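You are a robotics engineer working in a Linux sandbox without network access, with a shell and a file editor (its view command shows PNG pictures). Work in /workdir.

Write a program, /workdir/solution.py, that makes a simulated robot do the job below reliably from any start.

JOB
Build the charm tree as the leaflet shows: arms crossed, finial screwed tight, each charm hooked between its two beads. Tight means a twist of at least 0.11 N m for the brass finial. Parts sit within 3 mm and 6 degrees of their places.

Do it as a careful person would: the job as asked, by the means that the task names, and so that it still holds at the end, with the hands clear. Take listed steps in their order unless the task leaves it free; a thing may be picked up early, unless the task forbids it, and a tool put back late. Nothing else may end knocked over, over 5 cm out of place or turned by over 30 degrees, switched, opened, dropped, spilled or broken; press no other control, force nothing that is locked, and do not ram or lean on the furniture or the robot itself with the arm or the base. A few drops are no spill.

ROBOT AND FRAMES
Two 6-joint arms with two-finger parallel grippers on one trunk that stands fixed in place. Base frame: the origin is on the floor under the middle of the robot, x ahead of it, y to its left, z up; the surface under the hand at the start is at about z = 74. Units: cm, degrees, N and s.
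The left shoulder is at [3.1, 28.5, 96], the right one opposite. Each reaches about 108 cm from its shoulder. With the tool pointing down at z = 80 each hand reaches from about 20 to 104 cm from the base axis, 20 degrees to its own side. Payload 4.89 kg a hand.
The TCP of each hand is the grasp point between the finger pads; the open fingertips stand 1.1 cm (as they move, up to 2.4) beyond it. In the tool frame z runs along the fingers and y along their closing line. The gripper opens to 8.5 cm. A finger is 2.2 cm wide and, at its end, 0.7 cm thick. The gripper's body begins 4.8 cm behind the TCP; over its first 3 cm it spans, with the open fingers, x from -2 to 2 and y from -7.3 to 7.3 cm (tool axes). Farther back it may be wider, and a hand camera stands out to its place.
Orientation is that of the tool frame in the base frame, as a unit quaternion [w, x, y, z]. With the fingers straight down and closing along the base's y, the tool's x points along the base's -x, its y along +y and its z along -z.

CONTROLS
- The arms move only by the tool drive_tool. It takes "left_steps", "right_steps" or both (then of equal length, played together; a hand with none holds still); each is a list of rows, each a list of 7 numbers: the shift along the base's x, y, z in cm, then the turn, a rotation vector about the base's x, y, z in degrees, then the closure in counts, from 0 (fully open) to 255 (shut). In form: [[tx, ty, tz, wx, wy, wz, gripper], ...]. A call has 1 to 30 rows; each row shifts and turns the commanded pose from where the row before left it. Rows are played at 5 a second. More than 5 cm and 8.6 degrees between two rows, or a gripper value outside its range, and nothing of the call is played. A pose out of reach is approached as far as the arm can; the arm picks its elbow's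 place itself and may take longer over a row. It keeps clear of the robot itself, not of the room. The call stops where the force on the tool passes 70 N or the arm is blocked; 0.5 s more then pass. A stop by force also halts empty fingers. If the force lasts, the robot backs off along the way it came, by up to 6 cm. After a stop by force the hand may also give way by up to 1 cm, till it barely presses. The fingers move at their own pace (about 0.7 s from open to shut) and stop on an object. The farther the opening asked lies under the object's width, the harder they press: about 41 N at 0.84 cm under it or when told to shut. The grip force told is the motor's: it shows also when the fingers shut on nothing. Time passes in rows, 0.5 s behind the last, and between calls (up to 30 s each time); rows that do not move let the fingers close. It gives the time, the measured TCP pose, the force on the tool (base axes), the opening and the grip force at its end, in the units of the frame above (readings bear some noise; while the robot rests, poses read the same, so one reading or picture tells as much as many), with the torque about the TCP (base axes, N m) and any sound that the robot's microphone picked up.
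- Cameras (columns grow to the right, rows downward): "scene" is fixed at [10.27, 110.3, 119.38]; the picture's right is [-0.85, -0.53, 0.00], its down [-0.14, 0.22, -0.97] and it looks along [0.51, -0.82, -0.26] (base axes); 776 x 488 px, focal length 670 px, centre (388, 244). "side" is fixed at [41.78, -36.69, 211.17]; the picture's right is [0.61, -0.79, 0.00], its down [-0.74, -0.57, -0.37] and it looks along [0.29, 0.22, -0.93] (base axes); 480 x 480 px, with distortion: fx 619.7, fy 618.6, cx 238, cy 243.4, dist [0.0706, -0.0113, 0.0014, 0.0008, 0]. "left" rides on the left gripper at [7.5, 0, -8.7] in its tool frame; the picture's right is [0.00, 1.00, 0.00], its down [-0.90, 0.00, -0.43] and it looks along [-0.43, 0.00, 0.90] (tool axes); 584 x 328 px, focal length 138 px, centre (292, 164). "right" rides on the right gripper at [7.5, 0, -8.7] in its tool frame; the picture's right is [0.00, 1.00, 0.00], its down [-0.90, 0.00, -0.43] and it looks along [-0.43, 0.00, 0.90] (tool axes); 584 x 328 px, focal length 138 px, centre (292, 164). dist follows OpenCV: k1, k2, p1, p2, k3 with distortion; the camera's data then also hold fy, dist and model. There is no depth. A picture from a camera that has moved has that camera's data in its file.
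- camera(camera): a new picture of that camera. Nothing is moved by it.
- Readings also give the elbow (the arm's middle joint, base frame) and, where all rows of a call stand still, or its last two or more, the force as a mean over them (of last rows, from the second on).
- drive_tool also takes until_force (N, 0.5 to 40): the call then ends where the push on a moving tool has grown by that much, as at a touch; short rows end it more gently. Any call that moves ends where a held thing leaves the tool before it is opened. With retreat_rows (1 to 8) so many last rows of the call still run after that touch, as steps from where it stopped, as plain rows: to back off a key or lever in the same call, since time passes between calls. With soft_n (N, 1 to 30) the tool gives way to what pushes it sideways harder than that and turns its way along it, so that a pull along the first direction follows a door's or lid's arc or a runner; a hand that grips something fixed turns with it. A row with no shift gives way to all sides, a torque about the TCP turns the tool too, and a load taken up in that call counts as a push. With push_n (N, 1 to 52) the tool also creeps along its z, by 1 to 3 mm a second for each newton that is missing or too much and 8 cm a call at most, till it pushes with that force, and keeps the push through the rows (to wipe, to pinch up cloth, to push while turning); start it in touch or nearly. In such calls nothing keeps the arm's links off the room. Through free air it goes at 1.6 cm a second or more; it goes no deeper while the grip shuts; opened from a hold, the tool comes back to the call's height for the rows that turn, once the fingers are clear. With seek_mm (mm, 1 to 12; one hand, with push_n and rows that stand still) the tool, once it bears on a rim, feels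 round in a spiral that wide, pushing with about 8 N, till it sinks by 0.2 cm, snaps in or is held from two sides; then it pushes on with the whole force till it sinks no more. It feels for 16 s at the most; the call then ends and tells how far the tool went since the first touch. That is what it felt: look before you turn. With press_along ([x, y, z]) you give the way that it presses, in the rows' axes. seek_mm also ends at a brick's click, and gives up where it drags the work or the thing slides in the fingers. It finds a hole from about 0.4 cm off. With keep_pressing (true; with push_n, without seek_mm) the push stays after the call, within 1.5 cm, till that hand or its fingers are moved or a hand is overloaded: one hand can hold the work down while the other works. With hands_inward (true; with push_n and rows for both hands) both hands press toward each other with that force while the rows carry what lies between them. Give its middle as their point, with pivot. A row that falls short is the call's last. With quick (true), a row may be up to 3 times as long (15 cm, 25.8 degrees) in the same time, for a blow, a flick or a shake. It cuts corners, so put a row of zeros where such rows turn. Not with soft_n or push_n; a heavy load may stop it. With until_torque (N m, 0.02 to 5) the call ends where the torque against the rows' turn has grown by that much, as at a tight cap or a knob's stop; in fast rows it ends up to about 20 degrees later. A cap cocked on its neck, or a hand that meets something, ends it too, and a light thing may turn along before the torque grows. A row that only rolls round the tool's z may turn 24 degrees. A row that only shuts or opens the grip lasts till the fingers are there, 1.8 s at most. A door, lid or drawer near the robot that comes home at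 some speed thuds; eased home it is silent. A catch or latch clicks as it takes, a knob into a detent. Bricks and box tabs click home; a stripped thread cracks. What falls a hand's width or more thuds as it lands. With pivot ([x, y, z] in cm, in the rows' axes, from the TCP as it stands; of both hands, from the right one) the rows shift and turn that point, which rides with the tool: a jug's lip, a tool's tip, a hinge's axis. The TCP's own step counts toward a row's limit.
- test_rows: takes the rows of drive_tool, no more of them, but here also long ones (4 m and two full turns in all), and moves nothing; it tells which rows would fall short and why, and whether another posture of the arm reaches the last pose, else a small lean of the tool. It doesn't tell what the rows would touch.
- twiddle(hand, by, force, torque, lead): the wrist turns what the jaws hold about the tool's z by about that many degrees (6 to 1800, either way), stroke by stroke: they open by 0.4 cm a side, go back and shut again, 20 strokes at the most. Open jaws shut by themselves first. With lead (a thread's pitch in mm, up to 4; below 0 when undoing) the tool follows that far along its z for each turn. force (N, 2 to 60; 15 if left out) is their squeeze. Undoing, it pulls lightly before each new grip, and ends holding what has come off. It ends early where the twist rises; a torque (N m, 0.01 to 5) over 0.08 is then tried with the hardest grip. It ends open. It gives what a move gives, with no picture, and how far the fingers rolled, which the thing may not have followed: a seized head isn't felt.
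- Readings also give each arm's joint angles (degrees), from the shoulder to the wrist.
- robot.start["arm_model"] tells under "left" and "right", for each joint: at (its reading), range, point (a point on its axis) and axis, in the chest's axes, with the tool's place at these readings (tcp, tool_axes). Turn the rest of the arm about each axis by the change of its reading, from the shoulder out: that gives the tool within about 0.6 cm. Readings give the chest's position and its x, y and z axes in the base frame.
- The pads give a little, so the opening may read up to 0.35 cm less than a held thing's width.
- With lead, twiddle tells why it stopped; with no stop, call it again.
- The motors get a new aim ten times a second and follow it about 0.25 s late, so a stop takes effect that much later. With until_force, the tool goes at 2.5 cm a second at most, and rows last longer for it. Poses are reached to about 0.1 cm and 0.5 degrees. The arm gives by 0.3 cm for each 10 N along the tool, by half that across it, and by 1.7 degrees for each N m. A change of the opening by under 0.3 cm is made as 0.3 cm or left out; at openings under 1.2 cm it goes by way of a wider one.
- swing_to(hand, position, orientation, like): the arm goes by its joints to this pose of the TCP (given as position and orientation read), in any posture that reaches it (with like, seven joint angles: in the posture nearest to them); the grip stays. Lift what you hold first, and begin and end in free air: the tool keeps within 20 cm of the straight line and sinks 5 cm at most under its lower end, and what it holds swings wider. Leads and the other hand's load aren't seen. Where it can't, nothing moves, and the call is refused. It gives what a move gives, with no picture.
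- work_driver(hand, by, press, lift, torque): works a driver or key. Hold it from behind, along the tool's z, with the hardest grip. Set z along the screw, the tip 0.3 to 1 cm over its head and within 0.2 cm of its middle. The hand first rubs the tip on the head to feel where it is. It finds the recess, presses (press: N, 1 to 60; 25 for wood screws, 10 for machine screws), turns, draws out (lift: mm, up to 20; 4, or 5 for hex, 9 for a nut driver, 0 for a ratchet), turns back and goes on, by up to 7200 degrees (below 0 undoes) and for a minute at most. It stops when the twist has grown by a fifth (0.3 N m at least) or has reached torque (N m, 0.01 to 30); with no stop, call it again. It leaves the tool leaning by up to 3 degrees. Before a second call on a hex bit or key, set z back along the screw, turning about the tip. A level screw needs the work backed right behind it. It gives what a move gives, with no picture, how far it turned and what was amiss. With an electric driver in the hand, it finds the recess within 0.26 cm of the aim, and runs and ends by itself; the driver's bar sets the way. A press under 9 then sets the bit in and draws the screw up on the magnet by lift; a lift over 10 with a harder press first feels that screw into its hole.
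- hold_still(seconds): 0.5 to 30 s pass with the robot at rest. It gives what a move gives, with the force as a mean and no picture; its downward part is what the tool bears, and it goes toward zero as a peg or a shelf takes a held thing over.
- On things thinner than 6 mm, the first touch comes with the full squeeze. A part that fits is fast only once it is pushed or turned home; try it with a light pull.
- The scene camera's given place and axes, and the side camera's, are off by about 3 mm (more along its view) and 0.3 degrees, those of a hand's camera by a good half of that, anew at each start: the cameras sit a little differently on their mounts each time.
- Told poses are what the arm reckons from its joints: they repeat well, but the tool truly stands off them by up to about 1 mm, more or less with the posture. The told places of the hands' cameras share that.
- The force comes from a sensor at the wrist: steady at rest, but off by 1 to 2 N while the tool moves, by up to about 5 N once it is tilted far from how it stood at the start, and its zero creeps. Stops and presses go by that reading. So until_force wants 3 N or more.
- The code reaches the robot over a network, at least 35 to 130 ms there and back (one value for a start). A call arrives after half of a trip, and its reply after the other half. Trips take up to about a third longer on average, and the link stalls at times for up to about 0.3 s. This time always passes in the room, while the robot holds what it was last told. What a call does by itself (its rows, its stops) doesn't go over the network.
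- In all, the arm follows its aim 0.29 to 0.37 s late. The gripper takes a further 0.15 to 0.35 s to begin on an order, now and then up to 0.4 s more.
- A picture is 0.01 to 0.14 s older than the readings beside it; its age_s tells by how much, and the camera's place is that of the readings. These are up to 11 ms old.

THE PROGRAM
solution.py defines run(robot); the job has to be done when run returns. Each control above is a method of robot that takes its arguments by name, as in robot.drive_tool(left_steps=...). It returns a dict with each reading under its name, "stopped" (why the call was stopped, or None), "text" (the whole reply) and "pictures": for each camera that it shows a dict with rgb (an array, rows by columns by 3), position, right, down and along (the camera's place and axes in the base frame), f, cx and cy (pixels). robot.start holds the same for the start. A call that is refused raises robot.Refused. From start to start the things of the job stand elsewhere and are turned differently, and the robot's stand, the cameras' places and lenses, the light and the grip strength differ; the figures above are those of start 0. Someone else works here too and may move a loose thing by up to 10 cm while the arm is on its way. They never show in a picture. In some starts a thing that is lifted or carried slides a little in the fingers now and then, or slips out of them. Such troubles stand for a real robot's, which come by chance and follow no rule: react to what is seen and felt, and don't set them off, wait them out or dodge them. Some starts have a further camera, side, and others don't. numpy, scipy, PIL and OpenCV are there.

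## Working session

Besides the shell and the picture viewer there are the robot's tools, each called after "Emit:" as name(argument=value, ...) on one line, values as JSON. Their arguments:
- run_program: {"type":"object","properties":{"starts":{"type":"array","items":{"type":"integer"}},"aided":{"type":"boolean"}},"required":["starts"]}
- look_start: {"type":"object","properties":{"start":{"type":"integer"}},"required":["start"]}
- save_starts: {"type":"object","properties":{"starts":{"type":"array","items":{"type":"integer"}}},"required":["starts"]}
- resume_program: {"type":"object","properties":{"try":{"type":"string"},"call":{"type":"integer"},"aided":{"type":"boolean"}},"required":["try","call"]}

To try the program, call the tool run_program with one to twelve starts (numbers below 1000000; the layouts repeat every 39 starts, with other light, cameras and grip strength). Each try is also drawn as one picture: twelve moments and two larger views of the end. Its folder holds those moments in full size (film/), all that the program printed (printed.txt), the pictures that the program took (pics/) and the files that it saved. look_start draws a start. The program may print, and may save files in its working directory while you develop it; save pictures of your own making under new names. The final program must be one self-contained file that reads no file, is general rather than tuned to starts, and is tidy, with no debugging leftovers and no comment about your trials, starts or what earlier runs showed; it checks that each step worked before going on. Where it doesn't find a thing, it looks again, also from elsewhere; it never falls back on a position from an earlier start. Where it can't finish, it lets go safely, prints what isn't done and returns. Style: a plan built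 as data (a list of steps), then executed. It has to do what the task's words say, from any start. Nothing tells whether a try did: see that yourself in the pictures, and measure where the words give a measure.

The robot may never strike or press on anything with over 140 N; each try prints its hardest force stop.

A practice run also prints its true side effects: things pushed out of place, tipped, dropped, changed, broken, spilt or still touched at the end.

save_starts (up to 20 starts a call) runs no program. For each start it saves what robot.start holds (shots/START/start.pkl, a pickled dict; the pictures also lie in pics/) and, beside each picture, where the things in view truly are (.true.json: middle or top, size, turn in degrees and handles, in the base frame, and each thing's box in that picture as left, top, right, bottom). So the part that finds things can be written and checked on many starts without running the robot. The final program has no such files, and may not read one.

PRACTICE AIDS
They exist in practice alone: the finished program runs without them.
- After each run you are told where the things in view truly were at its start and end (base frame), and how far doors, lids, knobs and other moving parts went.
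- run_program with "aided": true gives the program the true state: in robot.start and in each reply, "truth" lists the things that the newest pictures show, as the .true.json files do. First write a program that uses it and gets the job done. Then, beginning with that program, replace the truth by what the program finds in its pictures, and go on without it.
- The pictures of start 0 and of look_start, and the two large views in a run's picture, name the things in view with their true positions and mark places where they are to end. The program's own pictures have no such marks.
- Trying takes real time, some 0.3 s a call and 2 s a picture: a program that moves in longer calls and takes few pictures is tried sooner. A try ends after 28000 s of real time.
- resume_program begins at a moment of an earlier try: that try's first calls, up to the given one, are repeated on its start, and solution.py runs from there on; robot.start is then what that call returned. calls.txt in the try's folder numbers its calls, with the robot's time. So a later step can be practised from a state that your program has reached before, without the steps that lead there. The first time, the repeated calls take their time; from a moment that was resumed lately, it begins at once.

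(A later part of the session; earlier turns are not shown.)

```bash
cd /workdir; cat src/a_head.py src/b_parts.py src/c_arm.py
```

```text
"""Build the charm tree: foot, mast, crossed arms with the spacer between them, finial and eight charms.

The parts are found by fitting solid models to the pictures of the two hand cameras. Grips and paths
are chosen against a model of the arms and of everything seen on the table. PLAN, at the end of the
file, lists the steps; each is checked before the next begins. Units are cm, degrees, N and N m.
"""
from collections import namedtuple
from itertools import product

import cv2
import numpy as np
from numpy.linalg import inv, norm
from scipy.sparse.csgraph import dijkstra
from scipy.spatial.distance import cdist
from scipy.spatial.transform import Rotation

TABLE = 74.0
HANDS = ('left', 'right')


def other(hand):
    return HANDS[hand == 'left']


class Setback(Exception):
    """A step did not go as meant, and has to be begun anew."""


# ---------------------------------------------------------------------------------------------------
# Poses, as 4 x 4 matrices
# ---------------------------------------------------------------------------------------------------

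def shift(x=0.0, y=0.0, z=0.0):
    pose = np.eye(4)
    pose[:3, 3] = x, y, z
    return pose


def turn(x=0.0, y=0.0, z=0.0):
    """The turn by a rotation vector."""
    pose = np.eye(4)
    pose[:3, :3] = cv2.Rodrigues(np.radians([x, y, z]))[0]
    return pose


def place(pose, points):
    """Points given in the frame of a pose, in the frame that the pose is given in."""
    return np.asarray(points) @ pose[:3, :3].T + pose[:3, 3]


def heading(pose):
    return np.degrees(np.arctan2(pose[1, 0], pose[0, 0]))


def angle(a, b):
    return np.degrees(np.arccos(np.clip(np.dot(a, b) / (norm(a) * norm(b)), -1, 1)))


def lean(pose):
    return angle(pose[:3, 2], (0, 0, 1))


def gap(a, b):
    return norm(a[:3, 3] - b[:3, 3])


def step_between(a, b):
    """The shift and the rotation vector, in base axes, that take pose a to pose b."""
    rotation = Rotation.from_matrix(b[:3, :3] @ a[:3, :3].T)
    return np.r_[b[:3, 3] - a[:3, 3], rotation.as_rotvec(degrees=True)]


def stepped(pose, step):
    """The pose after a shift and a turn about its own origin."""
    moved = turn(*step[3:]) @ pose
    moved[:3, 3] = pose[:3, 3] + step[:3]
    return moved


def line(a, b, stride, swing=7.0):
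    """Poses on the straight way from a to b, without a, at most a stride and a swing apart."""
    step = step_between(a, b)
    count = int(np.ceil(max(norm(step[:3]) / stride, norm(step[3:]) / swing, 1e-6)))
    return [stepped(a, step * (k + 1) / count) for k in range(count)]


DOWN = turn(y=180)


# ---------------------------------------------------------------------------------------------------
# The parts. Each has its z upward when it stands; its origin is at the middle of its underside,
# a charm's at the middle of its hook's loop, which opens toward x.
# ---------------------------------------------------------------------------------------------------

Solid = namedtuple('Solid', 'colour points flat')
Model = namedtuple('Model', 'solids balls marks rests turns width grips')
Rest = namedtuple('Rest', 'pose yaws')
Grip = namedtuple('Grip', 'pose cost askew', defaults=(0, 0))

FINGERTIP = 2.35
GAPS = (5.6, 11.2)


def box(colour, x, y, z, flat=False):
    """A box of half sizes, or of ranges, along each axis."""
    ranges = [(-size, size) if np.isscalar(size) else size for size in (x, y, z)]
    return Solid(colour, np.array(list(product(*ranges)), float), flat)


def lathe(colour, profile, pose=np.eye(4), flat=False, sides=16):
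    """A convex solid turned about z from (radius, height) pairs."""
    around = np.arange(sides) * 2 * np.pi / sides
    rings = [np.c_[r * np.cos(around), r * np.sin(around), np.full(sides, z)] for r, z in profile]
    return Solid(colour, place(pose, np.vstack(rings)), flat)


def band(colour, path, thickness, width):
    """A strip bent along a path of (x, z) points, as a list of solids."""
    solids = []
    for a, b in zip(np.array(path[:-1]), np.array(path[1:])):
        side = np.array([a[1] - b[1], b[0] - a[0]]) * thickness / 2 / norm(b - a)
        corners = [(x, y * width / 2, z) for x, z in (a + side, a - side, b + side, b - side) for y in (-1, 1)]
        solids.append(Solid(colour, np.array(corners), False))
    return solids


def chain(start, end, radius, spacing=None):
    """Balls (x, y, z, radius) in a row, which stand for a shape when room is checked."""
    count = int(np.ceil(norm(np.subtract(end, start)) / (spacing or 1.2 * radius))) + 1
    return np.c_[np.linspace(start, end, count), np.full(count, radius)]


def ring(reach, height, radius, count):
    around = (np.arange(count) + 0.5) * 2 * np.pi / count
    return np.c_[reach * np.cos(around), reach * np.sin(around), np.full(count, height), np.full(count, radius)]


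def slab(x, y, height):
    r = height / 2
    return np.vstack([chain((u, r - y, r), (u, y - r, r), r, 2.2) for u in np.linspace(r - x, x - r, int(x) - 1)])


def grips(yaws, tilts, low, inset=0.85, ideal=0):
    """Tool poses on a part's axis, tilted about the closing line; a tilt over 0 brings the camera low.

    The pads reach down to the height low, and their tips lie inset beyond the axis.
    """
    found = []
    for yaw, tilt in product(yaws, tilts):
        slope = np.radians(abs(tilt))
        height = low + inset * np.cos(slope) + 1.1 * np.sin(slope)
        pose = shift(z=height) @ turn(z=yaw) @ turn(y=-tilt) @ DOWN @ shift(z=inset - FINGERTIP)
        found.append(Grip(pose, abs(tilt - ideal) / 30))
    return found


def lying(height, middle, span):
    """The rest of a part on its side, with the given point of its axis over the origin."""
    return Rest(shift(z=height) @ turn(y=90) @ shift(z=-middle), range(0, span, 6))


def foot_model():
    solids = [lathe('dark', [(7.2, 0), (7.2, 1.0), (6.2, 1.6)], flat=True, sides=40),
              lathe('gold', [(5.95, 1.61)], flat=True, sides=40),
              lathe('dark', [(5.65, 1.62)], flat=True, sides=40),
              box('dark', 2, 2, (1.6, 3.6), flat=True)]
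    balls = np.vstack([ring(6.4, 0.8, 0.85, 32), ring(4.2, 0.7, 0.95, 12), ring(1.4, 2.5, 1.15, 4)])
    marks = [('dark', (x, y, 1.0)) for x, y, _, _ in np.vstack([ring(6.5, 0, 0, 12), ring(3.5, 0, 0, 6)])]
    square = range(0, 360, 90)
    return Model(solids, balls, marks, [Rest(np.eye(4), (0,))], square, 4.0,
                 grips(square, (0, 20, -20, 35, -35), 2.0))


def mast_model():
    shaft, post = np.linspace(1.9, 14.4, 5), np.linspace(14.4, 21.05, 6)
    solids = [box('wood', 0.7, 0.7, (0, 1.8), flat=True), lathe('gold', [(0.3, 21.05), (0.3, 22.3)], sides=8)]
    solids += [box('red', 1, 1, ends) for ends in zip(shaft, shaft[1:])]
    solids += [box('wood', 0.5, 0.5, ends) for ends in zip(post, post[1:])]
    balls = np.vstack([chain((0, 0, 1.1), (0, 0, 13.3), 1.15), chain((0, 0, 14.8), (0, 0, 21.7), 0.6)])
    square = range(0, 360, 90)
    holds = [grip for low in (7.5, 10) for grip in grips(square, (50, 60, 70, 80), low, 1.9, 45)]
    holds += grips(square, (90, -90), 8, ideal=45)
    holds += [Grip(grip.pose, 2 + abs(askew) / 12, askew)
              for askew in (0, 10, -10, 17, -17) for grip in grips(square, (62,), 11.3)]
    marks = [('red', (0, 0, z)) for z in np.linspace(2.5, 14, 8)] + [('wood', (0, 0, z)) for z in (16, 18, 20)]
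    return Model(solids, balls, marks, [Rest(shift(z=0.7), (0,)), lying(1.0, 8, 360)], square, 2.0, holds)


def arm_model():
    solids = [box('dark', 1.3, 1.3, (0, 1.4))]
    beads = [middle + side for middle in GAPS for side in (-0.9, 0.9)]
    for way in (-90, 90):
        axis = shift(z=0.7) @ turn(y=way)
        solids += [lathe('gold', [(0.45, b - 0.45), (0.65, b - 0.15), (0.65, b + 0.15), (0.45, b + 0.45)], axis)
                   for b in beads]
        solids += [lathe('dark', [(0.4, start), (0.4, end - 0.45)], axis)
                   for start, end in zip([1.3] + [b + 0.45 for b in beads], beads)]
    balls = np.vstack([chain((-12, 0, 0.7), (12, 0, 0.7), 0.62, 0.9), ring(0.9, 0.7, 0.7, 4)])
    marks = [('gold', (side * b, 0, 0.7)) for b in beads for side in (-1, 1)]
    marks += [('dark', (side * x, y, 0.7)) for side in (-1, 1) for x, y in ((0.8, 0.8), (0.8, -0.8), (2.2, 0), (3.4, 0), (8.4, 0))]
    return Model(solids, balls, marks, [Rest(np.eye(4), range(0, 180, 3))], (0, 180), 2.6,
                 grips((0, 180), (0, 20, -20, 35, -35), 0.2))


def spacer_model():
    solids = [lathe('red', [(1.0, 0), (1.2, 0.25), (1.2, 3.75), (1.0, 4.0)])]
    around = range(0, 360, 15)
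    holds = grips(around, (0, 20, 35, -20, -35, -50, -60, -70), 1.0, 1.1) + grips(around, (90, -90), 0.9)
    return Model(solids, chain((0, 0, 1.1), (0, 0, 2.9), 1.2), [('red', (0, 0, z)) for z in (0.4, 1.4, 2.6, 3.4)],
                 [Rest(np.eye(4), (0,)), lying(1.2, 2, 180)], around, 2.4, holds)


def finial_model():
    solids = [lathe('gold', [(1.3, 0), (1.47, 0.2), (1.47, 1.45), (1.1, 2.1), (0.45, 2.7)]),
              lathe('gold', [(0.45, 2.7), (0.05, 3.4)], sides=8)]
    around = range(0, 360, 15)
    holds = grips(around, (0, 20, 35, -20, -35, -50, -60, -70, 90, -90), 0.25)
    balls = np.array([(0, 0, 1.2, 1.45), (0, 0, 2.8, 0.5)])
    marks = [('gold', (x, y, z)) for x, y, z, _ in ring(0.8, 0.8, 0, 4)] + [('gold', (0, 0, 2.3))]
    return Model(solids, balls, marks, [Rest(np.eye(4), (0,)), lying(1.47, 1.2, 360)], around, 2.95, holds)


def charm_model(colour, pouch):
    loop = [(-0.87 * np.cos(a), 0.87 * np.sin(a)) for a in np.linspace(0, np.pi, 6)]
    solids = band('gold', [(0, -3.5), (0, -2.6), (-0.87, -1.15)] + loop + [(0.87, -0.3)], 0.2, 0.7)
    if pouch:
        solids += [lathe(colour, [(0.8, -7.6), (1.6, -7.1), (2.0, -6.1), (1.75, -5.1), (0.7, -3.9)]),
                   lathe(colour, [(0.7, -3.9), (1.05, -3.2)])]
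    else:
        up = np.linspace(-1.35, 1.35, 8)
        solids += [lathe(colour, zip(1.9 * np.cos(up), 1.9 * np.sin(up) - 5.5))]
    balls = np.vstack([[(0, 0, 0, 0.95), (-0.4, 0, -1.7, 0.6), (0, 0, -3.2, 0.9), (0, 0, -5.7, 2.0)],
                       chain((0, 0, -9.4), (0, 0, -8.2), 0.6)])
    holds = grips((90, 270), (0, 10, -10, 20, -20, 30, -30), -0.9)
    marks = [(colour, (x, y, z)) for x, y, z, _ in ring(1.1, -5.7, 0, 6)] + [(colour, (0, 0, -4.6))]
    return Model(solids, balls, marks, [Rest(shift(z=10.4), (0,))], (0,), 1.9, holds)


def block_model(x, y, height):
    marks = [('wood', (u, v, height)) for u, v in product((0.6 - x, 0, x - 0.6), np.linspace(0.6 - y, y - 0.6, 5))]
    return Model([box('wood', x, y, (0, height), flat=True)], slab(x, y, height), marks,
                 [Rest(np.eye(4), range(0, 90 if x == y else 180, 4))], (0, 180), 0, [])


CHARMS = {'yellow': True, 'red': False, 'green': True, 'blue': False}
MODELS = {'foot': foot_model(), 'mast': mast_model(), 'arm': arm_model(), 'spacer': spacer_model(),
          'finial': finial_model(), 'mast block': block_model(3.5, 3.5, 2.6), 'charm block': block_model(6.5, 13, 3.0),
          **{colour + ' charm': charm_model(colour, pouch) for colour, pouch in CHARMS.items()}}


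class Thing:
    """A part or block that has been seen; seat is its pose on the tree once it is built in."""

    def __init__(self, kind, pose):
        self.kind, self.model, self.pose, self.seat = kind, MODELS[kind], pose, None

    def balls(self, pose=None):
        balls = self.model.balls
        return np.c_[place(self.pose if pose is None else pose, balls[:, :3]), balls[:, 3]]


# ---------------------------------------------------------------------------------------------------
# The robot's arms: joints, room, and paths
# ---------------------------------------------------------------------------------------------------

SHOULDER = np.array([6.0, 42.0, 96.0])
UPPER_ARM, FOREARM, SIDESTEP, WRIST, TOOL = 42.5, 39.2, 13.4, 10.0, 24.2
JOINT_LOW = np.array([-100, -80, 12, -55, 18, -168])
JOINT_HIGH = np.array([100, 105, 150, 262, 162, 168])
JOINT_TRAVEL = np.array([1.3, 1.2, 0.8, 0.5, 0.45, 0.2])
WIDE_BERTH, NARROW_BERTH = 2.5, 0.8


def fingertip(width):
    """How far the fingertips stand beyond the TCP at an opening."""
    return np.sqrt(5.715 ** 2 - (width / 2 - 0.51) ** 2) - 3.26


def gripper_boxes(width):
    """The gripper's half toward the tool's y: rows of x, y and z ranges and the room each box needs."""
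    tip, face = fingertip(width), width / 2
    return np.array([(-1.1, 1.1, face, face + 0.75, tip - 2.0, tip, 0.0),
                     (-1.35, 1.35, face, face + 1.3, tip - 3.6, tip - 2.0, 0.0),
                     (-2.0, 2.0, face, face + 3.2, -4.85, tip - 3.6, 0.2),
                     (-2.0, 2.0, -1.0, min(face + 4.3, 7.3), -6.3, -4.85, 0.0),
                     (-2.0, 2.0, -1.0, 7.3, -10.0, -6.3, 0.3),
                     (-5.3, -3.0, -1.0, 2.0, -11.8, -8.0, 0.1),
                     (6.2, 9.9, -1.0, 1.5, -11.8, -8.0, 0.5),
                     (3.0, 7.0, -1.0, 0.7, -14.0, -10.0, 0.5)])


class Arm:
    """One arm. Its six joints are reckoned as the left arm's; the right arm is its mirror image."""

    def __init__(self, hand):
        self.mirror = np.diag([1.0, 1.0 if hand == 'left' else -1.0, 1.0, 1.0])

    def joints(self, poses, slack=0):
        """The joint angles for each tool pose; a row of NaN where it is out of reach."""
        poses = self.mirror @ np.reshape(poses, (-1, 4, 4)) @ self.mirror
        x, z = poses[:, :3, 0], poses[:, :3, 2]
        centre = poses[:, :3, 3] - TOOL * z - SHOULDER
        with np.errstate(invalid='ignore', divide='ignore'):
            swing = np.arctan2(centre[:, 1], centre[:, 0]) + np.arcsin(SIDESTEP / norm(centre[:, :2], axis=1))
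            ahead, aside = self.plane(swing)
            bend = np.arccos(-(z * aside).sum(1))
            link = np.cross(z, aside) / np.sin(bend)[:, None]
            pitch = np.arctan2((link * ahead).sum(1), link[:, 2])
            out, up = (centre * ahead).sum(1) - WRIST * np.sin(pitch), centre[:, 2] - WRIST * np.cos(pitch)
            elbow = np.arccos((out ** 2 + up ** 2 - UPPER_ARM ** 2 - FOREARM ** 2) / (2 * UPPER_ARM * FOREARM))
            lift = np.arctan2(out, up) - np.arctan2(FOREARM * np.sin(elbow), UPPER_ARM + FOREARM * np.cos(elbow))
            roll = np.arctan2((x * np.cross(z, link)).sum(1), -(x * link).sum(1))
            angles = np.degrees(np.c_[-swing, lift, elbow, lift + elbow - pitch + np.pi / 2, bend, roll])
            angles[:, 3] = (angles[:, 3] + 80) % 360 - 80
            angles[~((angles >= JOINT_LOW - slack) & (angles <= JOINT_HIGH + slack)).all(1)] = np.nan
        return angles

    @staticmethod
    def plane(swing):
        zero = np.zeros_like(swing)
        return np.c_[np.cos(swing), np.sin(swing), zero], np.c_[-np.sin(swing), np.cos(swing), zero]

    def shape(self, angles):
        """For each row of joint angles, the tool pose and balls that cover the links, shoulder first."""
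        swing, lift, elbow, wrist, bend, roll = np.radians(np.reshape(angles, (-1, 6))).T
        ahead, aside = self.plane(-swing)

        def way(pitch):
            return ahead * np.sin(pitch)[:, None] + np.outer(np.cos(pitch), (0, 0, 1))

        pitch = lift + elbow - wrist + np.pi / 2
        link = way(pitch)
        z = way(pitch + np.pi / 2) * np.sin(bend)[:, None] - aside * np.cos(bend)[:, None]
        x = np.cross(z, link) * np.sin(roll)[:, None] - link * np.cos(roll)[:, None]
        knee = SHOULDER + UPPER_ARM * way(lift)
        first = knee + FOREARM * way(lift + elbow)
        second = first - SIDESTEP * aside
        centre = second + WRIST * link
        poses = np.tile(np.eye(4), (len(z), 1, 1))
        poses[:, :3] = np.stack([x, np.cross(z, x), z, centre + TOOL * z], axis=2)
        links = [(SHOULDER - SIDESTEP * aside, knee - SIDESTEP * aside, 6.5, 6), (knee, first, 5.5, 8),
                 (first + 2 * aside, second, 5.0, 4), (second - 2 * link, centre + 2 * link, 5.0, 4),
                 (centre - 2 * z, centre + (TOOL - 12.5) * z, 4.2, 5)]
        balls = np.stack([np.c_[a + (b - a) * share, np.full(len(z), radius)]
                          for a, b, radius, count in links for share in np.linspace(0, 1, count)], axis=1)
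        return self.mirror @ poses @ self.mirror, balls @ self.mirror

    def balls(self, pose):
        """The whole arm with its gripper, as something for the other arm to keep clear of."""
        tool = np.array([(0, 0, -2, 7.0), (0, 0, -8, 8.5), (8, 0, -10, 4.5)])
        links = np.nan_to_num(self.shape(self.joints(pose, 12))[1][0])
        return np.vstack([links + (0, 0, 0, 2.0), np.c_[place(pose, tool[:, :3]), tool[:, 3]]])

    def room(self, angles, width, obstacles, edge, load=None):
        """The spare room at each row of joint angles; under 0, something would be touched.

        The table begins at x = edge. A load is given as balls in the tool's frame.
        """
        poses, links = self.shape(angles)
        boxes = gripper_boxes(width)
        low, high, need = boxes[:, 0:6:2], boxes[:, 1:6:2], boxes[:, 6]
        corners = np.array([list(product(b[0:2], (-b[3], b[3]), b[4:6])) for b in boxes])
        heights = np.einsum('nk,bck->nbc', poses[:, 2, :3], corners).min(2) + poses[:, 2, 3:] - TABLE
        spare = np.minimum((heights[:, 2:] - 1.0).min(1), 12 * heights[:, :2].min(1))
        beside = np.maximum(edge - links[..., 0], 0)
        spare = np.minimum(spare, (np.hypot(beside, np.maximum(links[..., 2] - TABLE, 0)) - links[..., 3]).min(1) - 1.5)
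        for k, (pose, link) in enumerate(zip(poses, links)):
            local = (np.vstack([obstacles, link[:14]])[:, :3] - pose[:3, 3]) @ pose[:3, :3]
            radii = np.r_[obstacles[:, 3], link[:14, 3] + 1.5]
            near = norm(local - (0, 0, -6), axis=1) < radii + 15
            if near.any():
                points = local[near, None]
                points[..., 1] = abs(points[..., 1])
                outside = norm(np.maximum(np.maximum(low - points, points - high), 0), axis=2)
                spare[k] = min(spare[k], (outside - radii[near, None] - need).min())
            spare[k] = min(spare[k], apart(link[6:], obstacles) - 1.0)
            if load is not None:
                carried = np.c_[place(pose, load[:, :3]), load[:, 3]]
                spare[k] = min(spare[k], apart(carried, obstacles), 1.0 + (carried[:, 2] - carried[:, 3]).min() - TABLE)
        return spare

    def waypoints(self, start, goal, ends):
        """Postures to go by: over and behind both ends, and on a grid around the way between them."""
        poses = [shift(z=up) @ pose @ shift(z=-back) for pose in (start, goal)
                 for up, back in product((0, 3, 6, 10, 14, 19, 25), (0, 5)) if up or back]
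        way = goal[:2, 3] - start[:2, 3]
        low, high = sorted((start[1, 3], goal[1, 3]))
        for x, y, z in product(range(50, 100, 8), np.arange(low - 16, high + 17, 8), range(90, 120, 8)):
            share = np.clip(((x, y) - start[:2, 3]) @ way / (way @ way + 1), 0, 1)
            poses.append(self.shape(ends[0] + share * (ends[1] - ends[0]))[0][0])
            poses[-1][:3, 3] = x, y, z
        angles = self.joints(poses)
        return angles[~np.isnan(angles[:, 0])]

    def route(self, start, goal, width, obstacles, edge, load=None):
        """A short, clear way from start to goal, as legs of tool poses; None if there is none.

        It keeps a wide berth where it can, and a load over the table. Legs are checked only once
        the shortest way leads through them.
        """
        ends = self.joints([start, goal], 12)
        if np.isnan(ends).any():
            return None
        at_ends = self.room(ends, width, obstacles, edge, load)

        def penalties(angles):
            places = self.shape(angles)[0][:, :3, 3]
            far = cdist(places, [start[:3, 3], goal[:3, 3]])
            wanted = np.minimum((at_ends - 0.25 + 0.15 * far).min(1), WIDE_BERTH)
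            needed = np.minimum((at_ends - 0.25 + 0.03 * far).min(1), NARROW_BERTH)
            spare = self.room(angles, width, obstacles, edge, load)
            overhang = np.maximum(edge + 6 - places[:, 0], 0) * (load is not None)
            return np.where(spare < needed, np.inf, 4 * np.maximum(wanted - spare, 0) + overhang)

        def leg(a, b):
            return np.linspace(stops[a], stops[b], int(lengths[a, b] / 1.2) + 2)

        stops = self.waypoints(start, goal, ends)
        stops = np.vstack([ends, stops[np.isfinite(penalties(stops))]])
        lengths = cdist(stops * JOINT_TRAVEL, stops * JOINT_TRAVEL)
        costs, checked, best, best_cost = lengths + 5, set(), None, np.inf
        for effort in range(1500):
            (_, least, *_), before = dijkstra(costs, indices=0, return_predecessors=True)
            if least + effort / 8 >= best_cost:
                break
            path = [1]
            while path[0]:
                path.insert(0, before[path[0]])
            pairs = list(zip(path, path[1:]))
            for pair in set(pairs) - checked:
                costs[pair] += penalties(leg(*pair)).sum()
            checked.update(pairs)
            if sum(costs[pair] for pair in pairs) < best_cost:
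                best, best_cost = pairs, sum(costs[pair] for pair in pairs)
        return best and [self.shape(leg(*pair))[0] for pair in best]


def apart(a, b):
    """The least distance between two sets of balls."""
    return (cdist(a[:, :3], b[:, :3]) - a[:, 3:] - b[:, 3]).min()


ARMS = {hand: Arm(hand) for hand in HANDS}
```

```bash
cd /workdir; cat src/d_bench.py src/e_view.py
```

```text
# ---------------------------------------------------------------------------------------------------
# The bench: what stands where, and the choice of grips and of the tree's site
# ---------------------------------------------------------------------------------------------------

Transfer = namedtuple('Transfer', 'cost hand thing grip goal')

OPEN_TO_TAKE, OPEN_TO_LEAVE = 2.0, 1.2
BACK_OFF, LIFT = 6.0, 3.2


def strain(hand, poses, width, obstacles, edge, load=None):
    """How awkward a short run of tool poses is: 0 when easy, infinite when it cannot be done."""
    angles = ARMS[hand].joints(poses)
    if np.isnan(angles).any() or abs(np.diff(angles, axis=0)).max(initial=0) > 45:
        return np.inf
    spare = ARMS[hand].room(angles, width, obstacles, edge, load).min()
    if spare < 0:
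        return np.inf
    margin = np.minimum(angles - JOINT_LOW, JOINT_HIGH - angles).min(0)
    return 1.5 * max(0, 1 - spare) + np.maximum(0, 1 - margin / 18).sum()


def gripping(thing, grip):
    """The tool's pose to take a thing; one taken askew turns square as the fingers shut."""
    return thing.pose @ turn(z=grip.askew) @ grip.pose


def way_in(pose):
    return [pose @ shift(z=-back) for back in (BACK_OFF, BACK_OFF / 2, 0)]


class Bench:
    """The things seen on the table, the x of its near edge and the y of its ends."""

    def __init__(self, things=(), edge=50.0, ends=(-90.0, 90.0)):
        self.things, self.edge, self.ends = list(things), edge, ends

    def all(self, kind):
        return [thing for thing in self.things if thing.kind == kind]

    def loose(self, kind):
        return [thing for thing in self.all(kind) if thing.seat is None]

    def tree(self):
        return [thing for thing in self.things if thing.seat is not None]

    def balls(self, without=()):
        return np.vstack([thing.balls() for thing in self.things if thing not in without] + [(0, 0, 0, 0)])

    def copy(self):
        things = [Thing(thing.kind, thing.pose) for thing in self.things]
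        for thing, source in zip(things, self.things):
            thing.seat = source.seat
        return Bench(things, self.edge, self.ends)

    def taking(self, hand, thing, grip):
        pose = gripping(thing, grip)
        return strain(hand, way_in(pose) + [shift(z=LIFT) @ pose], thing.model.width + OPEN_TO_TAKE,
                      self.balls(), self.edge)

    def leaving(self, hand, thing, grip, goal, way):
        """The strain of bringing a thing along a way of offsets to a goal, letting go and backing off."""
        poses = [goal @ offset @ grip for offset in way]
        others = self.balls([thing])
        cost = strain(hand, poses[:-1], thing.model.width, others, self.edge)
        if cost < np.inf:
            cost = max(cost, strain(hand, way_in(poses[-1]), thing.model.width + OPEN_TO_LEAVE,
                                    np.vstack([others, thing.balls(goal @ way[-1])]), self.edge))
            loose = self.balls([thing] + self.tree())
            if min(apart(thing.balls(goal @ offset), loose) for offset in way) < 0.4:
                return np.inf
        return cost

    def transfer(self, things, goals, way, hands=HANDS, grip=None):
        """The easiest way to bring one of the things to one of the goals, given as (pose, cost).

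        With a grip, the thing is in the hand already.
        """
        options = []
        for hand, thing in product(hands, things if goals else []):
            holds = thing.model.grips if grip is None else [Grip(grip)]
            starts = ARMS[hand].joints([gripping(thing, hold) for hold in holds])
            ends = ARMS[hand].joints([goal @ way[0] @ hold.pose for hold in holds for goal, _ in goals])
            ends = ends.reshape(len(holds), len(goals), 6)
            costs = (norm((ends - starts[:, None]) * JOINT_TRAVEL, axis=2) + 0.15 * abs(ends[..., 5])) / 100
            costs += np.add.outer([hold.cost for hold in holds], [cost for _, cost in goals])
            options += [(costs[i, k], hand, thing, i, holds[i], goals[k][0])
                        for i, k in np.argwhere(np.isfinite(costs))]
        best, taking = Transfer(np.inf, None, None, None, None), {}
        for cost, hand, thing, index, hold, goal in sorted(options, key=lambda option: option[0]):
            if cost >= best.cost:
                break
            if (hand, thing, index) not in taking:
                taking[hand, thing, index] = self.taking(hand, thing, hold) if grip is None else 0
            cost += taking[hand, thing, index]
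            if cost < best.cost:
                cost += self.leaving(hand, thing, hold.pose, goal, way)
                if cost < best.cost:
                    best = Transfer(cost, hand, thing, hold, goal)
        return best

    def free_spots(self, radius, without, liking, count, keep_off=np.zeros((0, 4))):
        """Up to count well-spread (cost, x, y) with room for a disc, the best liked first."""
        others = np.vstack([self.balls(without), keep_off])
        spots, chosen = [], []
        for x, y in product(np.arange(self.edge + radius + 2, self.edge + 33, 1.5), np.arange(-14, 42, 1.5)):
            room = (norm(others[:, :2] - (x, y), axis=1) - others[:, 3]).min() - radius
            if room > 1.0:
                spots.append((liking(x, y) + 2 * max(0, 1 - room / 5), x, y))
        for cost, x, y in sorted(spots):
            if len(chosen) < count and all(np.hypot(x - u, y - v) > 4 for _, u, v in chosen):
                chosen.append((cost, x, y))
        return chosen

    def in_the_way(self, site):
        """The small loose parts that stand on a site for the tree, or too close to it."""
        return [thing for thing in self.loose('spacer') + self.loose('finial') if gap(thing.pose, site) < 10.5]

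    def resting_places(self, thing, site):
        """Goals on the bare table for a part, away from the tree's site."""
        reach = norm(thing.model.balls[:, :2], axis=1).max() + 2.5
        spots = self.free_spots(reach, [thing], lambda x, y: np.hypot(x - self.edge - 16, y - 18) / 15, 4,
                                np.array([(*site[:3, 3], 12.0)]))
        return [(shift(x, y, TABLE) @ turn(z=yaw), cost) for cost, x, y in spots for yaw in thing.model.turns]

    def rehearse(self, steps, site, limit):
        """What all the steps would cost with the tree at a site; infinite from the limit on."""
        bench = self.copy()
        moves = [([thing], bench.resting_places(thing, site), SETTING, None) for thing in bench.in_the_way(site)]
        total = 2.0 * len(moves)
        for things, goals, way, seat in moves + [(step.kind, goals_for(step, site), step.way, step.seat) for step in steps if step.kind]:
            best = bench.transfer(things if seat is None else bench.loose(things), goals, way)
            total += best.cost
            if total >= limit:
                return np.inf
            best.thing.pose, best.thing.seat = best.goal, seat
        return total

    def choose_site(self, steps):
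        """Where, and how turned, the foot should stand so that every step is within easy reach."""
        foot = self.all('foot')[0]

        def liking(x, y):
            here = shift(x, y, TABLE)
            return np.hypot(max(x - 66, 0), 0.7 * y) / 4 + 2 * len(self.in_the_way(here)) + gap(here, foot.pose) / 30

        best, best_cost = None, np.inf
        small = self.loose('spacer') + self.loose('finial')
        for rank, (_, x, y) in enumerate(self.free_spots(7.2, [foot] + small, liking, 14)):
            for yaw in (45, 135, 0, 90) if rank < 4 or best is None else ():
                site = shift(x, y, TABLE) @ turn(z=yaw)
                crowding = 3 * max(0, 1 - apart(foot.balls(site), self.balls([foot] + self.in_the_way(site))) / 5)
                cost = crowding + self.rehearse(steps, site, best_cost - crowding)
                if cost < best_cost:
                    best, best_cost = site, cost
        return best


def goals_for(step, site):
    """The poses, with their costs, in which a step's part may sit on a tree at a site."""
    if step.kind.endswith('charm'):
        return [(site @ step.seat, 0), (site @ step.seat @ turn(z=180), 0.7)]
    return [(site @ step.seat @ turn(z=yaw), 0) for yaw in MODELS[step.kind].turns]


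def sinking(*heights):
    return [shift(z=height) for height in heights]


SETTING = sinking(1.5, 0.6, 0)


# ---------------------------------------------------------------------------------------------------
# Pictures, and the fitting of models to them
# ---------------------------------------------------------------------------------------------------

Shape = namedtuple('Shape', 'thing colour flat corners pixels')
Edges = namedtuple('Edges', 'view points normals targets weights')

GAMMA = 2.2
SWELLING = 0.4

# A colour is a set of ramps over log(red / green), log(blue / green) and log(brightness), with the
# table's colour as white: (weights of the three, where the ramp is 0, where it is 1).
COLOURS = {
    'dark': [((0, 0, 1), -0.15, -0.7), ((1, 0, 0), 0.3, 0.15), ((1, 0, 0), -0.35, -0.2), ((0, 1, 0), -0.45, -0.2),
             ((0, 1, 0), 0.4, 0.25)],
    'red': [((1, 0.4, 0), 0.17, 0.45)],
    'green': [((1, 0, 0), -0.06, -0.22), ((0, 1, 0), 0.0, -0.12)],
    'blue': [((-1, 1, 0), 0.15, 0.35), ((0, 1, 0), 0.05, 0.2)],
    'yellow': [((1, 1, 0), -0.12, -0.4), ((1, 0, 0), -0.08, 0.04), ((0, 0, 1), -1.0, -0.6)],
    'gold': [((1.2, 1, 0), -0.02, -0.18), ((1, 0, 0), -0.08, 0.03), ((0, 0, 1), -1.5, -1.0)],
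    'wood': [((0, 1, 0), -0.06, -0.2), ((1, 0, 0), 0.03, 0.1), ((1, 0, 0), 0.42, 0.3), ((1.2, 1, 0), -0.32, -0.18)],
    'table': [((1, 0, 0), 0.12, 0.06), ((0, 1, 0), -0.16, -0.08), ((0, 0, 1), -0.6, -0.35)],
}


def camera_pose(picture):
    pose = np.eye(4)
    pose[:3] = np.c_[picture['right'], picture['down'], picture['along'], picture['position']]
    return pose


def sample(image, pixels):
    """An image's values at an array of pixels; 0 outside it."""
    grid = np.reshape(pixels, (-1, np.shape(pixels)[-2], 2)).astype(np.float32)
    return cv2.remap(image, grid, None, cv2.INTER_LINEAR).reshape(np.shape(pixels)[:-1] + image.shape[2:])


def table_grid(xs, ys, z=TABLE):
    return np.dstack([*np.meshgrid(xs, ys, indexing='ij'), np.full((len(xs), len(ys)), z)])


class View:
    """A hand camera's picture, with the tool's pose and opening when it was taken."""

    def __init__(self, picture, tool, width):
        self.picture, self.tool, self.width = picture, tool, width
        self.camera, self.size = camera_pose(picture), picture['rgb'].shape[:2]
        self.light = cv2.GaussianBlur(picture['rgb'].astype(np.float32) ** GAMMA, (3, 3), 0.5)
        self.rgb, self.maps = self.light ** (1 / GAMMA), {}

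    def correct(self, white, offset):
        """Take out the camera's colour cast, and its offset (in the tool's axes) from its told place."""
        self.rgb, self.light, self.maps = self.rgb / np.float32(white), self.light / np.float32(white) ** GAMMA, {}
        self.camera[:3, 3] += self.tool[:3, :3] @ offset
        return self

    def likeness(self, colour):
        """For each pixel, from 0 to 1, how much it looks like a colour."""
        if colour not in self.maps:
            logs = np.log(self.rgb + 0.03)
            features = np.dstack([logs[..., 0] - logs[..., 1], logs[..., 2] - logs[..., 1], logs.max(2)])
            ramps = [(features @ np.float32(weights) - zero) / (one - zero) for weights, zero, one in COLOURS[colour]]
            self.maps[colour] = np.clip(np.min(ramps, axis=0), 0, 1)
        return self.maps[colour]

    def project(self, points):
        """Pixels and depths of points in the base frame."""
        local = (points - self.camera[:3, 3]) @ self.camera[:3, :3]
        centre = self.picture['cx'] - 0.5, self.picture['cy'] - 0.5
        return self.picture['f'] * local[..., :2] / np.maximum(local[..., 2:], 0.3) + centre, local[..., 2]

    def outline(self, thing, solid, points):
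        pixels, depths = self.project(points)
        if depths.min() < 0.5 or (pixels.max(0) < 0).any() or (pixels.min(0) > self.size[::-1]).any():
            return None
        hull = cv2.convexHull(pixels.astype(np.float32), returnPoints=False)[:, 0]
        return Shape(thing, solid.colour, solid.flat, points[hull], pixels[hull])

    def near(self, group, things):
        """The group, and those other things that may overlap it in this picture."""
        def bounds(thing):
            balls = thing.balls()
            pixels, depths = self.project(balls[:, :3])
            radii = 3 + 2 * self.picture['f'] * balls[:, 3:] / np.maximum(depths[:, None], 2)
            return np.r_[(pixels - radii).min(0), -(pixels + radii).max(0)]

        own = np.min([bounds(thing) for thing in group], axis=0)
        return group + [thing for thing in things if thing not in group and (bounds(thing) + np.roll(own, 2) < 0).all()]

    def draw(self, things):
        """The outlines of all solids from back to front, and an image of which of them each pixel shows."""
        layers = []
        for thing in things:
            covers = np.vstack([cover.balls() for cover in things if cover is not thing] + [(0, 0, 0, 0)])
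            for solid in thing.model.solids:
                points = place(thing.pose, solid.points)
                middle = points.mean(0)
                if solid.flat:
                    layers.append((0, points[:, 2].max(), thing, solid, points))
                elif thing.kind != 'mast' or apart(np.array([(*middle, 0)]), covers) > 0:
                    between = abs((points - self.tool[:3, 3]) @ self.tool[:3, 1]).max() < self.width / 2 + 0.6
                    layers.append((3 if between else 1, -norm(middle - self.camera[:3, 3]), thing, solid, points))
        for index, limits in enumerate(gripper_boxes(self.width)[:5]):
            for side in (-1, 1):
                solid = box('dark', limits[0:2], side * limits[2:4], limits[4:6])
                layers.append((2 if index < 3 else 4, 0, None, solid, place(self.tool, solid.points)))
        shapes = [self.outline(*layer[2:]) for layer in sorted(layers, key=lambda layer: layer[:2])]
        shapes = [shape for shape in shapes if shape]
        shown = np.full(self.size, -1, np.int16)
        for index, shape in enumerate(shapes):
            cv2.fillConvexPoly(shown, np.round(shape.pixels * 16).astype(np.int32), index, shift=4)
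        return shapes, shown

    def rim(self, shape):
        """Points along a shape's outline that lie in the picture, with their pixels and outward normals."""
        sides = np.roll(shape.pixels, -1, axis=0) - shape.pixels
        lengths = norm(sides, axis=1) + 1e-9
        ends = np.cumsum(lengths)
        at = np.arange(0.5, ends[-1], 1.5)
        side = np.searchsorted(ends, at)
        share = 1 - (ends[side] - at) / lengths[side]
        points = shape.corners[side] + share[:, None] * (np.roll(shape.corners, -1, axis=0) - shape.corners)[side]
        normals = (sides / lengths[:, None])[side][:, ::-1] * (1, -1)
        pixels = self.project(points)[0]
        inside = ((pixels > 4) & (pixels < np.subtract(self.size[::-1], 5))).all(1)
        return points[inside], pixels[inside], normals[inside]

    def find_edges(self, colour, points, pixels, normals, reach):
        """Where, along each normal and within reach, the colour gives way to something else."""
        steps = np.arange(-reach - 1.5, reach + 1.6, 0.5)
        probes = pixels[:, None] + normals[:, None] * steps[:, None]
        light, like = sample(self.light, probes), sample(self.likeness(colour), probes)
        slope = norm(light[:, 2:] - light[:, :-2], axis=2)
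        score = slope[:, 2:-2] / (0.12 + np.maximum(light[:, :-6], light[:, 6:]).max(2))
        score *= np.clip(like[:, :-6] - like[:, 6:], 0, 1) * np.exp(-0.5 * (steps[3:-3] / reach) ** 2)
        around = score.argmax(1)[:, None] + np.arange(5)
        peak = np.take_along_axis(slope, around, 1)
        peak = np.maximum(peak - 0.6 * peak.max(1, keepdims=True), 0) + 1e-9
        found = (steps[1:-1][around] * peak).sum(1) / peak.sum(1)
        return Edges(self, points, normals, pixels + normals * found[:, None], np.minimum(score.max(1) / 0.08, 1))

    def edges(self, group, things, reach):
        """The edges found for the visible outlines of a group of things."""
        shapes, shown = self.draw(self.near(group, things))
        colours = np.array([shape.colour for shape in shapes] + ['table'])
        rims = {}
        for index, shape in enumerate(shapes):
            if shape.thing in group:
                points, pixels, normals = self.rim(shape)
                inner, outer = (shown[tuple(np.round(pixels + out * normals).astype(int).T[::-1])] for out in (-0.7, 1.8))
                clear = (inner <= index) & (outer < index) & (colours[outer] != shape.colour)
                if clear.any():
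                    rims.setdefault(shape.colour, []).append((points[clear], pixels[clear], normals[clear]))
        return [self.find_edges(colour, *map(np.vstack, zip(*parts)), reach) for colour, parts in rims.items()]

    def filling(self, things):
        """For each thing, the number of pixels it should fill, and how many of them have its colour."""
        shapes, shown = self.draw(things)
        seen = shown >= 0
        counts = np.bincount(shown[seen], minlength=len(shapes))
        sums = {colour: np.bincount(shown[seen], self.likeness(colour)[seen], len(shapes))
                for colour in {shape.colour for shape in shapes}}
        totals = {thing: np.zeros(2) for thing in things}
        for index, shape in enumerate(shapes):
            if shape.thing:
                totals[shape.thing] += counts[index], sums[shape.colour][index]
        return totals


def misses(edges, pose=np.eye(4)):
    """By how many pixels the outline, moved by a pose, falls short of the edges found."""
    return ((edges.targets - edges.view.project(place(pose, edges.points))[0]) * edges.normals).sum(1)


def best_move(found, frame, spread, so_far, scale, focus=None):
    """The small move (shift and turn in a frame) that brings outlines onto their edges.

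    spread is how far each of the six may be expected to go, so_far how far they have gone.
    Each colour may look up to about SWELLING pixels fatter or thinner than it is, which says nothing
    of its distance. Edges near the focus, if there is one, count the most.
    """
    def moved(move):
        return frame @ stepped(np.eye(4), move) @ inv(frame)

    free = np.flatnonzero(spread)
    start = np.concatenate([misses(edges) for edges in found])
    slopes = np.array([start - np.concatenate([misses(edges, moved(unit * 0.01)) for edges in found])
                       for unit in np.eye(6)[free]]).T / 0.01
    weights = np.concatenate([edges.weights for edges in found])
    if focus is not None:
        weights = weights / (1 + (norm(np.vstack([edges.points for edges in found]) - focus, axis=1) / 7) ** 2)
    swelling = np.repeat(np.eye(len(found)), [len(edges.points) for edges in found], axis=0)
    slopes = np.c_[slopes, swelling]
    prior = 1 / np.square(np.r_[np.take(spread, free), np.full(len(found), SWELLING)])
    solution, gone = np.zeros(len(prior)), np.r_[so_far[free], np.zeros(len(found))]
    for _ in range(6):
        trusted = slopes.T * weights / (1 + ((start - slopes @ solution) / scale) ** 2)
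        solution = np.linalg.solve(trusted @ slopes + np.diag(prior), trusted @ start - prior * gone)
    move = np.zeros(6)
    move[free] = solution[:len(free)]
    return move, moved(move)


def fit(group, views, things, spread, frame=None, focus=None, reaches=(6, 3, 2, 1.5)):
    """Move a group of things as one until its outlines lie on the edges in the views."""
    frame = shift(*group[0].pose[:3, 3]) if frame is None else frame
    so_far = np.zeros(6)
    for reach in reaches:
        found = [edges for view in views for edges in view.edges(group, things, reach)]
        if not found:
            return
        move, pose = best_move(found, frame, spread, so_far, reach / 3, focus)
        so_far, frame = so_far + move, shift(*(place(pose, frame[:3, 3]) - frame[:3, 3])) @ frame
        for thing in group:
            thing.pose = pose @ thing.pose


def match(group, views, things):
    """From 0 to 1, how well a group's colours and outline agree with the views; None if it is hidden."""
    filled, outlined = np.zeros(2), np.zeros(2)
    for view in views:
        totals = view.filling(view.near(group, things))
        filled += sum(totals[thing] for thing in group)
        for edges in view.edges(group, things, 2):
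            outlined += len(edges.points), (edges.weights * np.exp(-0.5 * (misses(edges) / 0.9) ** 2)).sum()
    if filled[0] < 15 or outlined[0] < 6:
        return None
    return filled[1] / filled[0] * outlined[1] / outlined[0]


def table_white(views):
    """The table's colour in the raw pictures of one camera."""
    grid = table_grid(np.arange(70, 100), np.arange(-40, 41))
    colours = []
    for view in views:
        pixels = view.project(grid)[0]
        colours.append(sample(view.rgb, pixels)[sample(np.float32(view.draw([])[1] < 0), pixels) > 0.99])
    colours = np.vstack(colours)
    return np.median(colours[colours[:, 2] > np.percentile(colours[:, 2], 25)], axis=0)


def mount_offset(views):
    """How far a camera truly sits from its told place, by where it sees the tips of its own fingers."""
    offset = np.zeros(3)
    for reach in (6, 3, 2, 2):
        found = []
        for view, side in product(views, (-1, 1)):
            face, tip = side * view.width / 2, fingertip(view.width)
            pad = box('dark', 1.1, (face, face + side * 0.6), (tip - 3.6, tip))
            points, pixels, normals = view.rim(view.outline(None, pad, place(view.tool, pad.points - offset)))
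            local = place(inv(view.tool), points) + offset
            bare = (local[:, 2] > tip - 0.6) | ((local[:, 0] < 0) & (local[:, 2] > tip - 3.0))
            edges = view.find_edges('dark', points[bare], pixels[bare], normals[bare], reach)
            found.append(edges._replace(view=views[0], points=place(views[0].camera @ inv(view.camera), edges.points)))
        offset -= best_move(found, views[0].tool, (0.3, 0.3, 0.3, 0, 0, 0), np.r_[-offset, 0, 0, 0], reach / 3)[0][:3]
    return offset
```

```bash
cd /workdir; cat src/f_find.py src/g_robot.py
```

```text
# ---------------------------------------------------------------------------------------------------
# Finding things on the table
# ---------------------------------------------------------------------------------------------------

CELL = 0.5
ON_TABLE = (1.0, 1.0, 0, 0, 0, 6)
LEAST_MATCH = {'foot': 0.35, 'mast': 0.3, 'arm': 0.22, 'spacer': 0.22, 'finial': 0.25, 'mast block': 0.4,
               'charm block': 0.4, 'yellow charm': 0.2, 'red charm': 0.13, 'green charm': 0.13, 'blue charm': 0.05}
STOCK = {'foot': 1, 'mast': 1, **{colour + ' charm': 2 for colour in ('green', 'blue', 'red', 'yellow')},
         'arm': 2, 'charm block': 1, 'mast block': 1, 'spacer': 1, 'finial': 1}


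def evidence(views, clear, colour, points):
    """How much the views in which points are in the clear agree that they have a colour."""
    total, weight = 0, 0.4
    for view, mask in zip(views, clear):
        pixels, depths = view.project(points)
        seen = sample(mask, pixels) * (depths > 1)
        total, weight = total + seen * sample(view.likeness(colour), pixels), weight + seen
    return total / weight


def unexplained(view, things, colour):
    """A mask of where something else of a colour could be seen, beside the things already known."""
    shapes, shown = view.draw(things)
    taken = np.array([not shape.flat or shape.colour == colour for shape in shapes] + [False])
    return 1 - cv2.dilate(np.float32(taken[shown]), np.ones((3, 3)))


def table_span(views):
    """The x at which the table begins, and the y of its two ends."""
    xs, ys = np.arange(40, 100, CELL), np.arange(-90, 90, CELL)
    top = evidence(views, [unexplained(view, [], 'table') for view in views], 'table', table_grid(xs, ys))

    def begin(share):
        return np.argmax(np.cumsum(share.max() / 2 - share))

    near = begin(np.percentile(top[:, abs(ys) < 40], 60, axis=1))
    along = np.percentile(top[near + 2:near + 30], 60, axis=0)
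    return xs[near] + CELL / 2, (ys[begin(along)], ys[::-1][begin(along[::-1])])


def guesses(kind, rest, views, bench, count=4):
    """The likeliest poses of a thing in one way of resting, by the colours at its marks."""
    marks = MODELS[kind].marks
    xs, ys = np.arange(bench.edge, bench.edge + 62, CELL), np.arange(bench.ends[0] + 3, bench.ends[1] - 3, CELL)
    clear = {colour: [unexplained(view, bench.things, colour) for view in views] for colour in dict(marks)}
    maps, scores = {}, []
    for yaw in rest.yaws:
        score = 0
        for colour, point in marks:
            x, y, z = np.round(place(turn(z=yaw) @ rest.pose, point) / CELL).astype(int)
            if (colour, z) not in maps:
                maps[colour, z] = np.pad(evidence(views, clear[colour], colour, table_grid(xs, ys, TABLE + z * CELL)), 30)
            score = score + maps[colour, z][30 + x:, 30 + y:][:len(xs), :len(ys)]
        scores.append(cv2.GaussianBlur(score / len(marks), (0, 0), 0.8))
    best, found = np.max(scores, axis=0), []
    while len(found) < count and best.max() > max(0.15, 0.5 * np.max(scores)):
        i, k = np.unravel_index(best.argmax(), best.shape)
        yaw = rest.yaws[np.argmax([score[i, k] for score in scores])]
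        found.append(shift(xs[i], ys[k], TABLE) @ turn(z=yaw) @ rest.pose)
        best[max(i - 5, 0):i + 6, max(k - 5, 0):k + 6] = 0
    return found


def find(kind, views, bench):
    """A thing of a kind that the bench does not know yet, or None."""
    for rest in MODELS[kind].rests:
        best, best_match = None, LEAST_MATCH[kind]
        for pose in guesses(kind, rest, views, bench):
            thing = Thing(kind, pose)
            fit([thing], views, bench.things, ON_TABLE, reaches=(4, 2))
            agreement = match([thing], views, bench.things) or 0
            if agreement > best_match:
                best, best_match = thing, agreement
        if best:
            return best
    return None


def square_up(foot, views):
    """Turn the foot's pose so that its socket's rim and hole lie where the shading changes."""
    def contrast(pose):
        total = 0
        for view, yaw, (half, across) in product(views, range(0, 360, 90), ((2.0, 0.35), (0.73, 0.3))):
            pairs = [[(half + side * across, y, 3.6) for y in np.linspace(-0.8, 0.8, 9) * half] for side in (-1, 1)]
            inner, outer = sample(view.rgb, view.project(place(pose @ turn(z=yaw), pairs))[0])[..., 1]
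            total += np.sqrt(abs(inner - outer) + 0.01).sum()
        return total

    foot.pose = max((foot.pose @ turn(z=yaw) for yaw in range(-44, 46, 2)), key=contrast)


def hook_showing(charms, views, things):
    """How well the hooks of some charms lie on what looks like gold."""
    total = 0
    for view in views:
        shapes, shown = view.draw(view.near(charms, things))
        hooks = np.array([shape.thing in charms and shape.colour == 'gold' for shape in shapes] + [False])
        total += (view.likeness('gold')[hooks[shown]] - 0.3).sum()
    return total


def face_hooks(charms, yaws, views, things):
    """Give standing charms the one heading, of those offered, in which their hooks show best."""
    def face(yaw):
        for charm in charms:
            charm.pose = shift(*charm.pose[:3, 3]) @ turn(z=yaw)
        return hook_showing(charms, views, things)

    face(max(yaws, key=face))


def take_stock(views, bench):
    """Find, in views of the whole table, every thing that the bench does not know yet."""
    new = []
    for kind, count in STOCK.items():
        for _ in range(count - len(bench.all(kind))):
            thing = find(kind, views, bench)
            if thing:
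                bench.things.append(thing)
                new.append(thing)
    for mast, block in product(bench.loose('mast'), bench.all('mast block')):
        if gap(mast.pose, block.pose) < 2 and lean(mast.pose) < 10:
            mast.pose = shift(*mast.pose[:3, 3]) @ turn(z=heading(block.pose))
    standing = [thing for thing in new if thing.kind.endswith('charm') and lean(thing.pose) < 10]
    if standing:
        yaws = [heading(block.pose) + yaw for block in bench.all('charm block') for yaw in range(0, 360, 90)]
        face_hooks(standing, yaws or range(0, 360, 15), views, bench.things)
    for thing in new:
        fit([thing], views, bench.things, (0.5, 0.5, 0, 0, 0, 0.5), reaches=(2, 1.5))
        if thing.kind == 'foot':
            square_up(thing, views)


# ---------------------------------------------------------------------------------------------------
# Moving and looking
# ---------------------------------------------------------------------------------------------------

Hold = namedtuple('Hold', 'hand thing grip origin seen')

WIDE_OPEN, WIDTH_PER_COUNT, SHUT = 8.52, 0.0335, 255
PARKED = {'left': shift(52, 44, 113) @ DOWN, 'right': shift(52, -44, 113) @ DOWN}
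LOOKOUTS = [('right', 71, -24, 110, 0), ('right', 91, -16, 108, 15), ('left', 71, 32, 110, 0),
            ('left', 93, 34, 108, 20), ('left', 91, 12, 108, 20), ('left', 72, 6, 110, 0)]
FURTHER_LOOKOUTS = [('left', 82, 20, 108, 5), ('left', 84, 52, 108, 5), ('left', 63, 18, 108, -10),
                    ('right', 78, -6, 109, 5), ('right', 84, -42, 108, 5), ('right', 63, -12, 108, -10)]


class Hands:
    """The robot's two hands and their cameras, with the bench that they must keep clear of."""

    def __init__(self, robot):
        self.robot, self.readings = robot, dict(robot.start)
        self.closure = dict.fromkeys(HANDS, 0)
        self.bench, self.held, self.lenses = Bench(), None, {}

    def tool(self, hand):
        w, x, y, z = self.readings[hand + '_orientation']
        pose = shift(*self.readings[hand + '_position'])
        pose[:3, :3] = Rotation.from_quat([x, y, z, w]).as_matrix()
        return pose

    def width(self, hand):
        return self.readings[hand + '_grip_width']

    def holds(self, hand):
        return self.held is not None and self.held.hand == hand

    def note(self, reply):
        """Keep a reply's readings; gives why the call was stopped, if it was."""
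        self.readings.update(reply)
        if self.held:
            self.held.thing.pose = self.tool(self.held.hand) @ inv(self.held.grip)
        return reply['stopped']

    def play(self, hand, poses, pause=1, **guard):
        """Drive a hand from where it truly stands through poses; gives why it stopped early, if it did."""
        poses = [self.tool(hand), *poses]
        steps = [step_between(a, b) for a, b in zip(poses, poses[1:])] + [np.zeros(6)] * pause
        rows = [[*map(float, step), self.closure[hand]] for step in steps]
        for first in range(0, len(rows), 30):
            stopped = self.note(self.robot.drive_tool(**{hand + '_steps': rows[first:first + 30]}, **guard))
            if stopped:
                return stopped
        return None

    def slide(self, hand, pose, stride=1.5, **guard):
        """A short straight move."""
        return self.play(hand, line(self.tool(hand), pose, stride), **guard)

    def open(self, hand, width=WIDE_OPEN):
        if self.holds(hand):
            self.held = None
        closure = int(np.clip((WIDE_OPEN - width) / WIDTH_PER_COUNT, 0, SHUT))
        if closure != self.closure[hand]:
            self.closure[hand] = closure
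            self.play(hand, [], pause=4)

    def shut(self, hand):
        self.closure[hand] = SHUT
        self.play(hand, [], pause=5)

    def way_to(self, hand, goal):
        carried = [self.held.thing] if self.holds(hand) else []
        obstacles = np.vstack([self.bench.balls(carried), ARMS[other(hand)].balls(self.tool(other(hand)))])
        load = carried[0].balls(inv(self.held.grip)) if carried else None
        return ARMS[hand].route(self.tool(hand), goal, self.width(hand), obstacles, self.bench.edge, load)

    def travel_to(self, hand, goal):
        """Bring a hand to a pose by a clear way, with a halt at each corner so that none is cut."""
        legs = self.way_to(hand, goal)
        if legs is None:
            raise Setback(f'the {hand} hand has no clear way')
        poses = [self.tool(hand)]
        for leg in legs:
            for pose, following in zip(leg, leg[1:]):
                step = step_between(poses[-1], following)
                if norm(step[:3]) > 3.6 or norm(step[3:]) > 8.0:
                    poses += line(poses[-1], pose, 4.5, 8.4)
            if gap(poses[-1], leg[-1]) > 0.01 or leg is legs[-1]:
                poses += line(poses[-1], leg[-1], 4.5, 8.4) + [leg[-1]]
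        stopped = self.play(hand, poses[1:], pause=0)
        if stopped or gap(self.tool(hand), goal) > 1.0:
            raise Setback(f'the {hand} hand did not arrive: {stopped}')

    def park(self, hand):
        if gap(self.tool(hand), PARKED[hand]) > 2:
            self.travel_to(hand, PARKED[hand])

    def go(self, hand, goal):
        self.park(other(hand))
        self.travel_to(hand, goal)

    def look(self, hand):
        picture = self.robot.camera(camera=hand)['pictures'][hand]
        view = View(picture, self.tool(hand), self.width(hand))
        return view.correct(*self.lenses[hand]) if hand in self.lenses else view

    def look_around(self, lookouts):
        """Views from (hand, x, y, z, tilt) with open fingers; the first ones also calibrate the cameras."""
        views = {hand: [] for hand in HANDS}
        for hand, x, y, z, tilt in lookouts:
            self.go(hand, shift(x, y, z) @ turn(y=-tilt) @ DOWN)
            self.open(hand)
            views[hand].append(self.look(hand))
        for hand in set(HANDS) - set(self.lenses):
            white = table_white(views[hand])
            offset = mount_offset([view.correct(white, np.zeros(3)) for view in views[hand]])
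            self.lenses[hand] = white, offset
            for view in views[hand]:
                view.correct(1, offset)
        return views['left'] + views['right']
```

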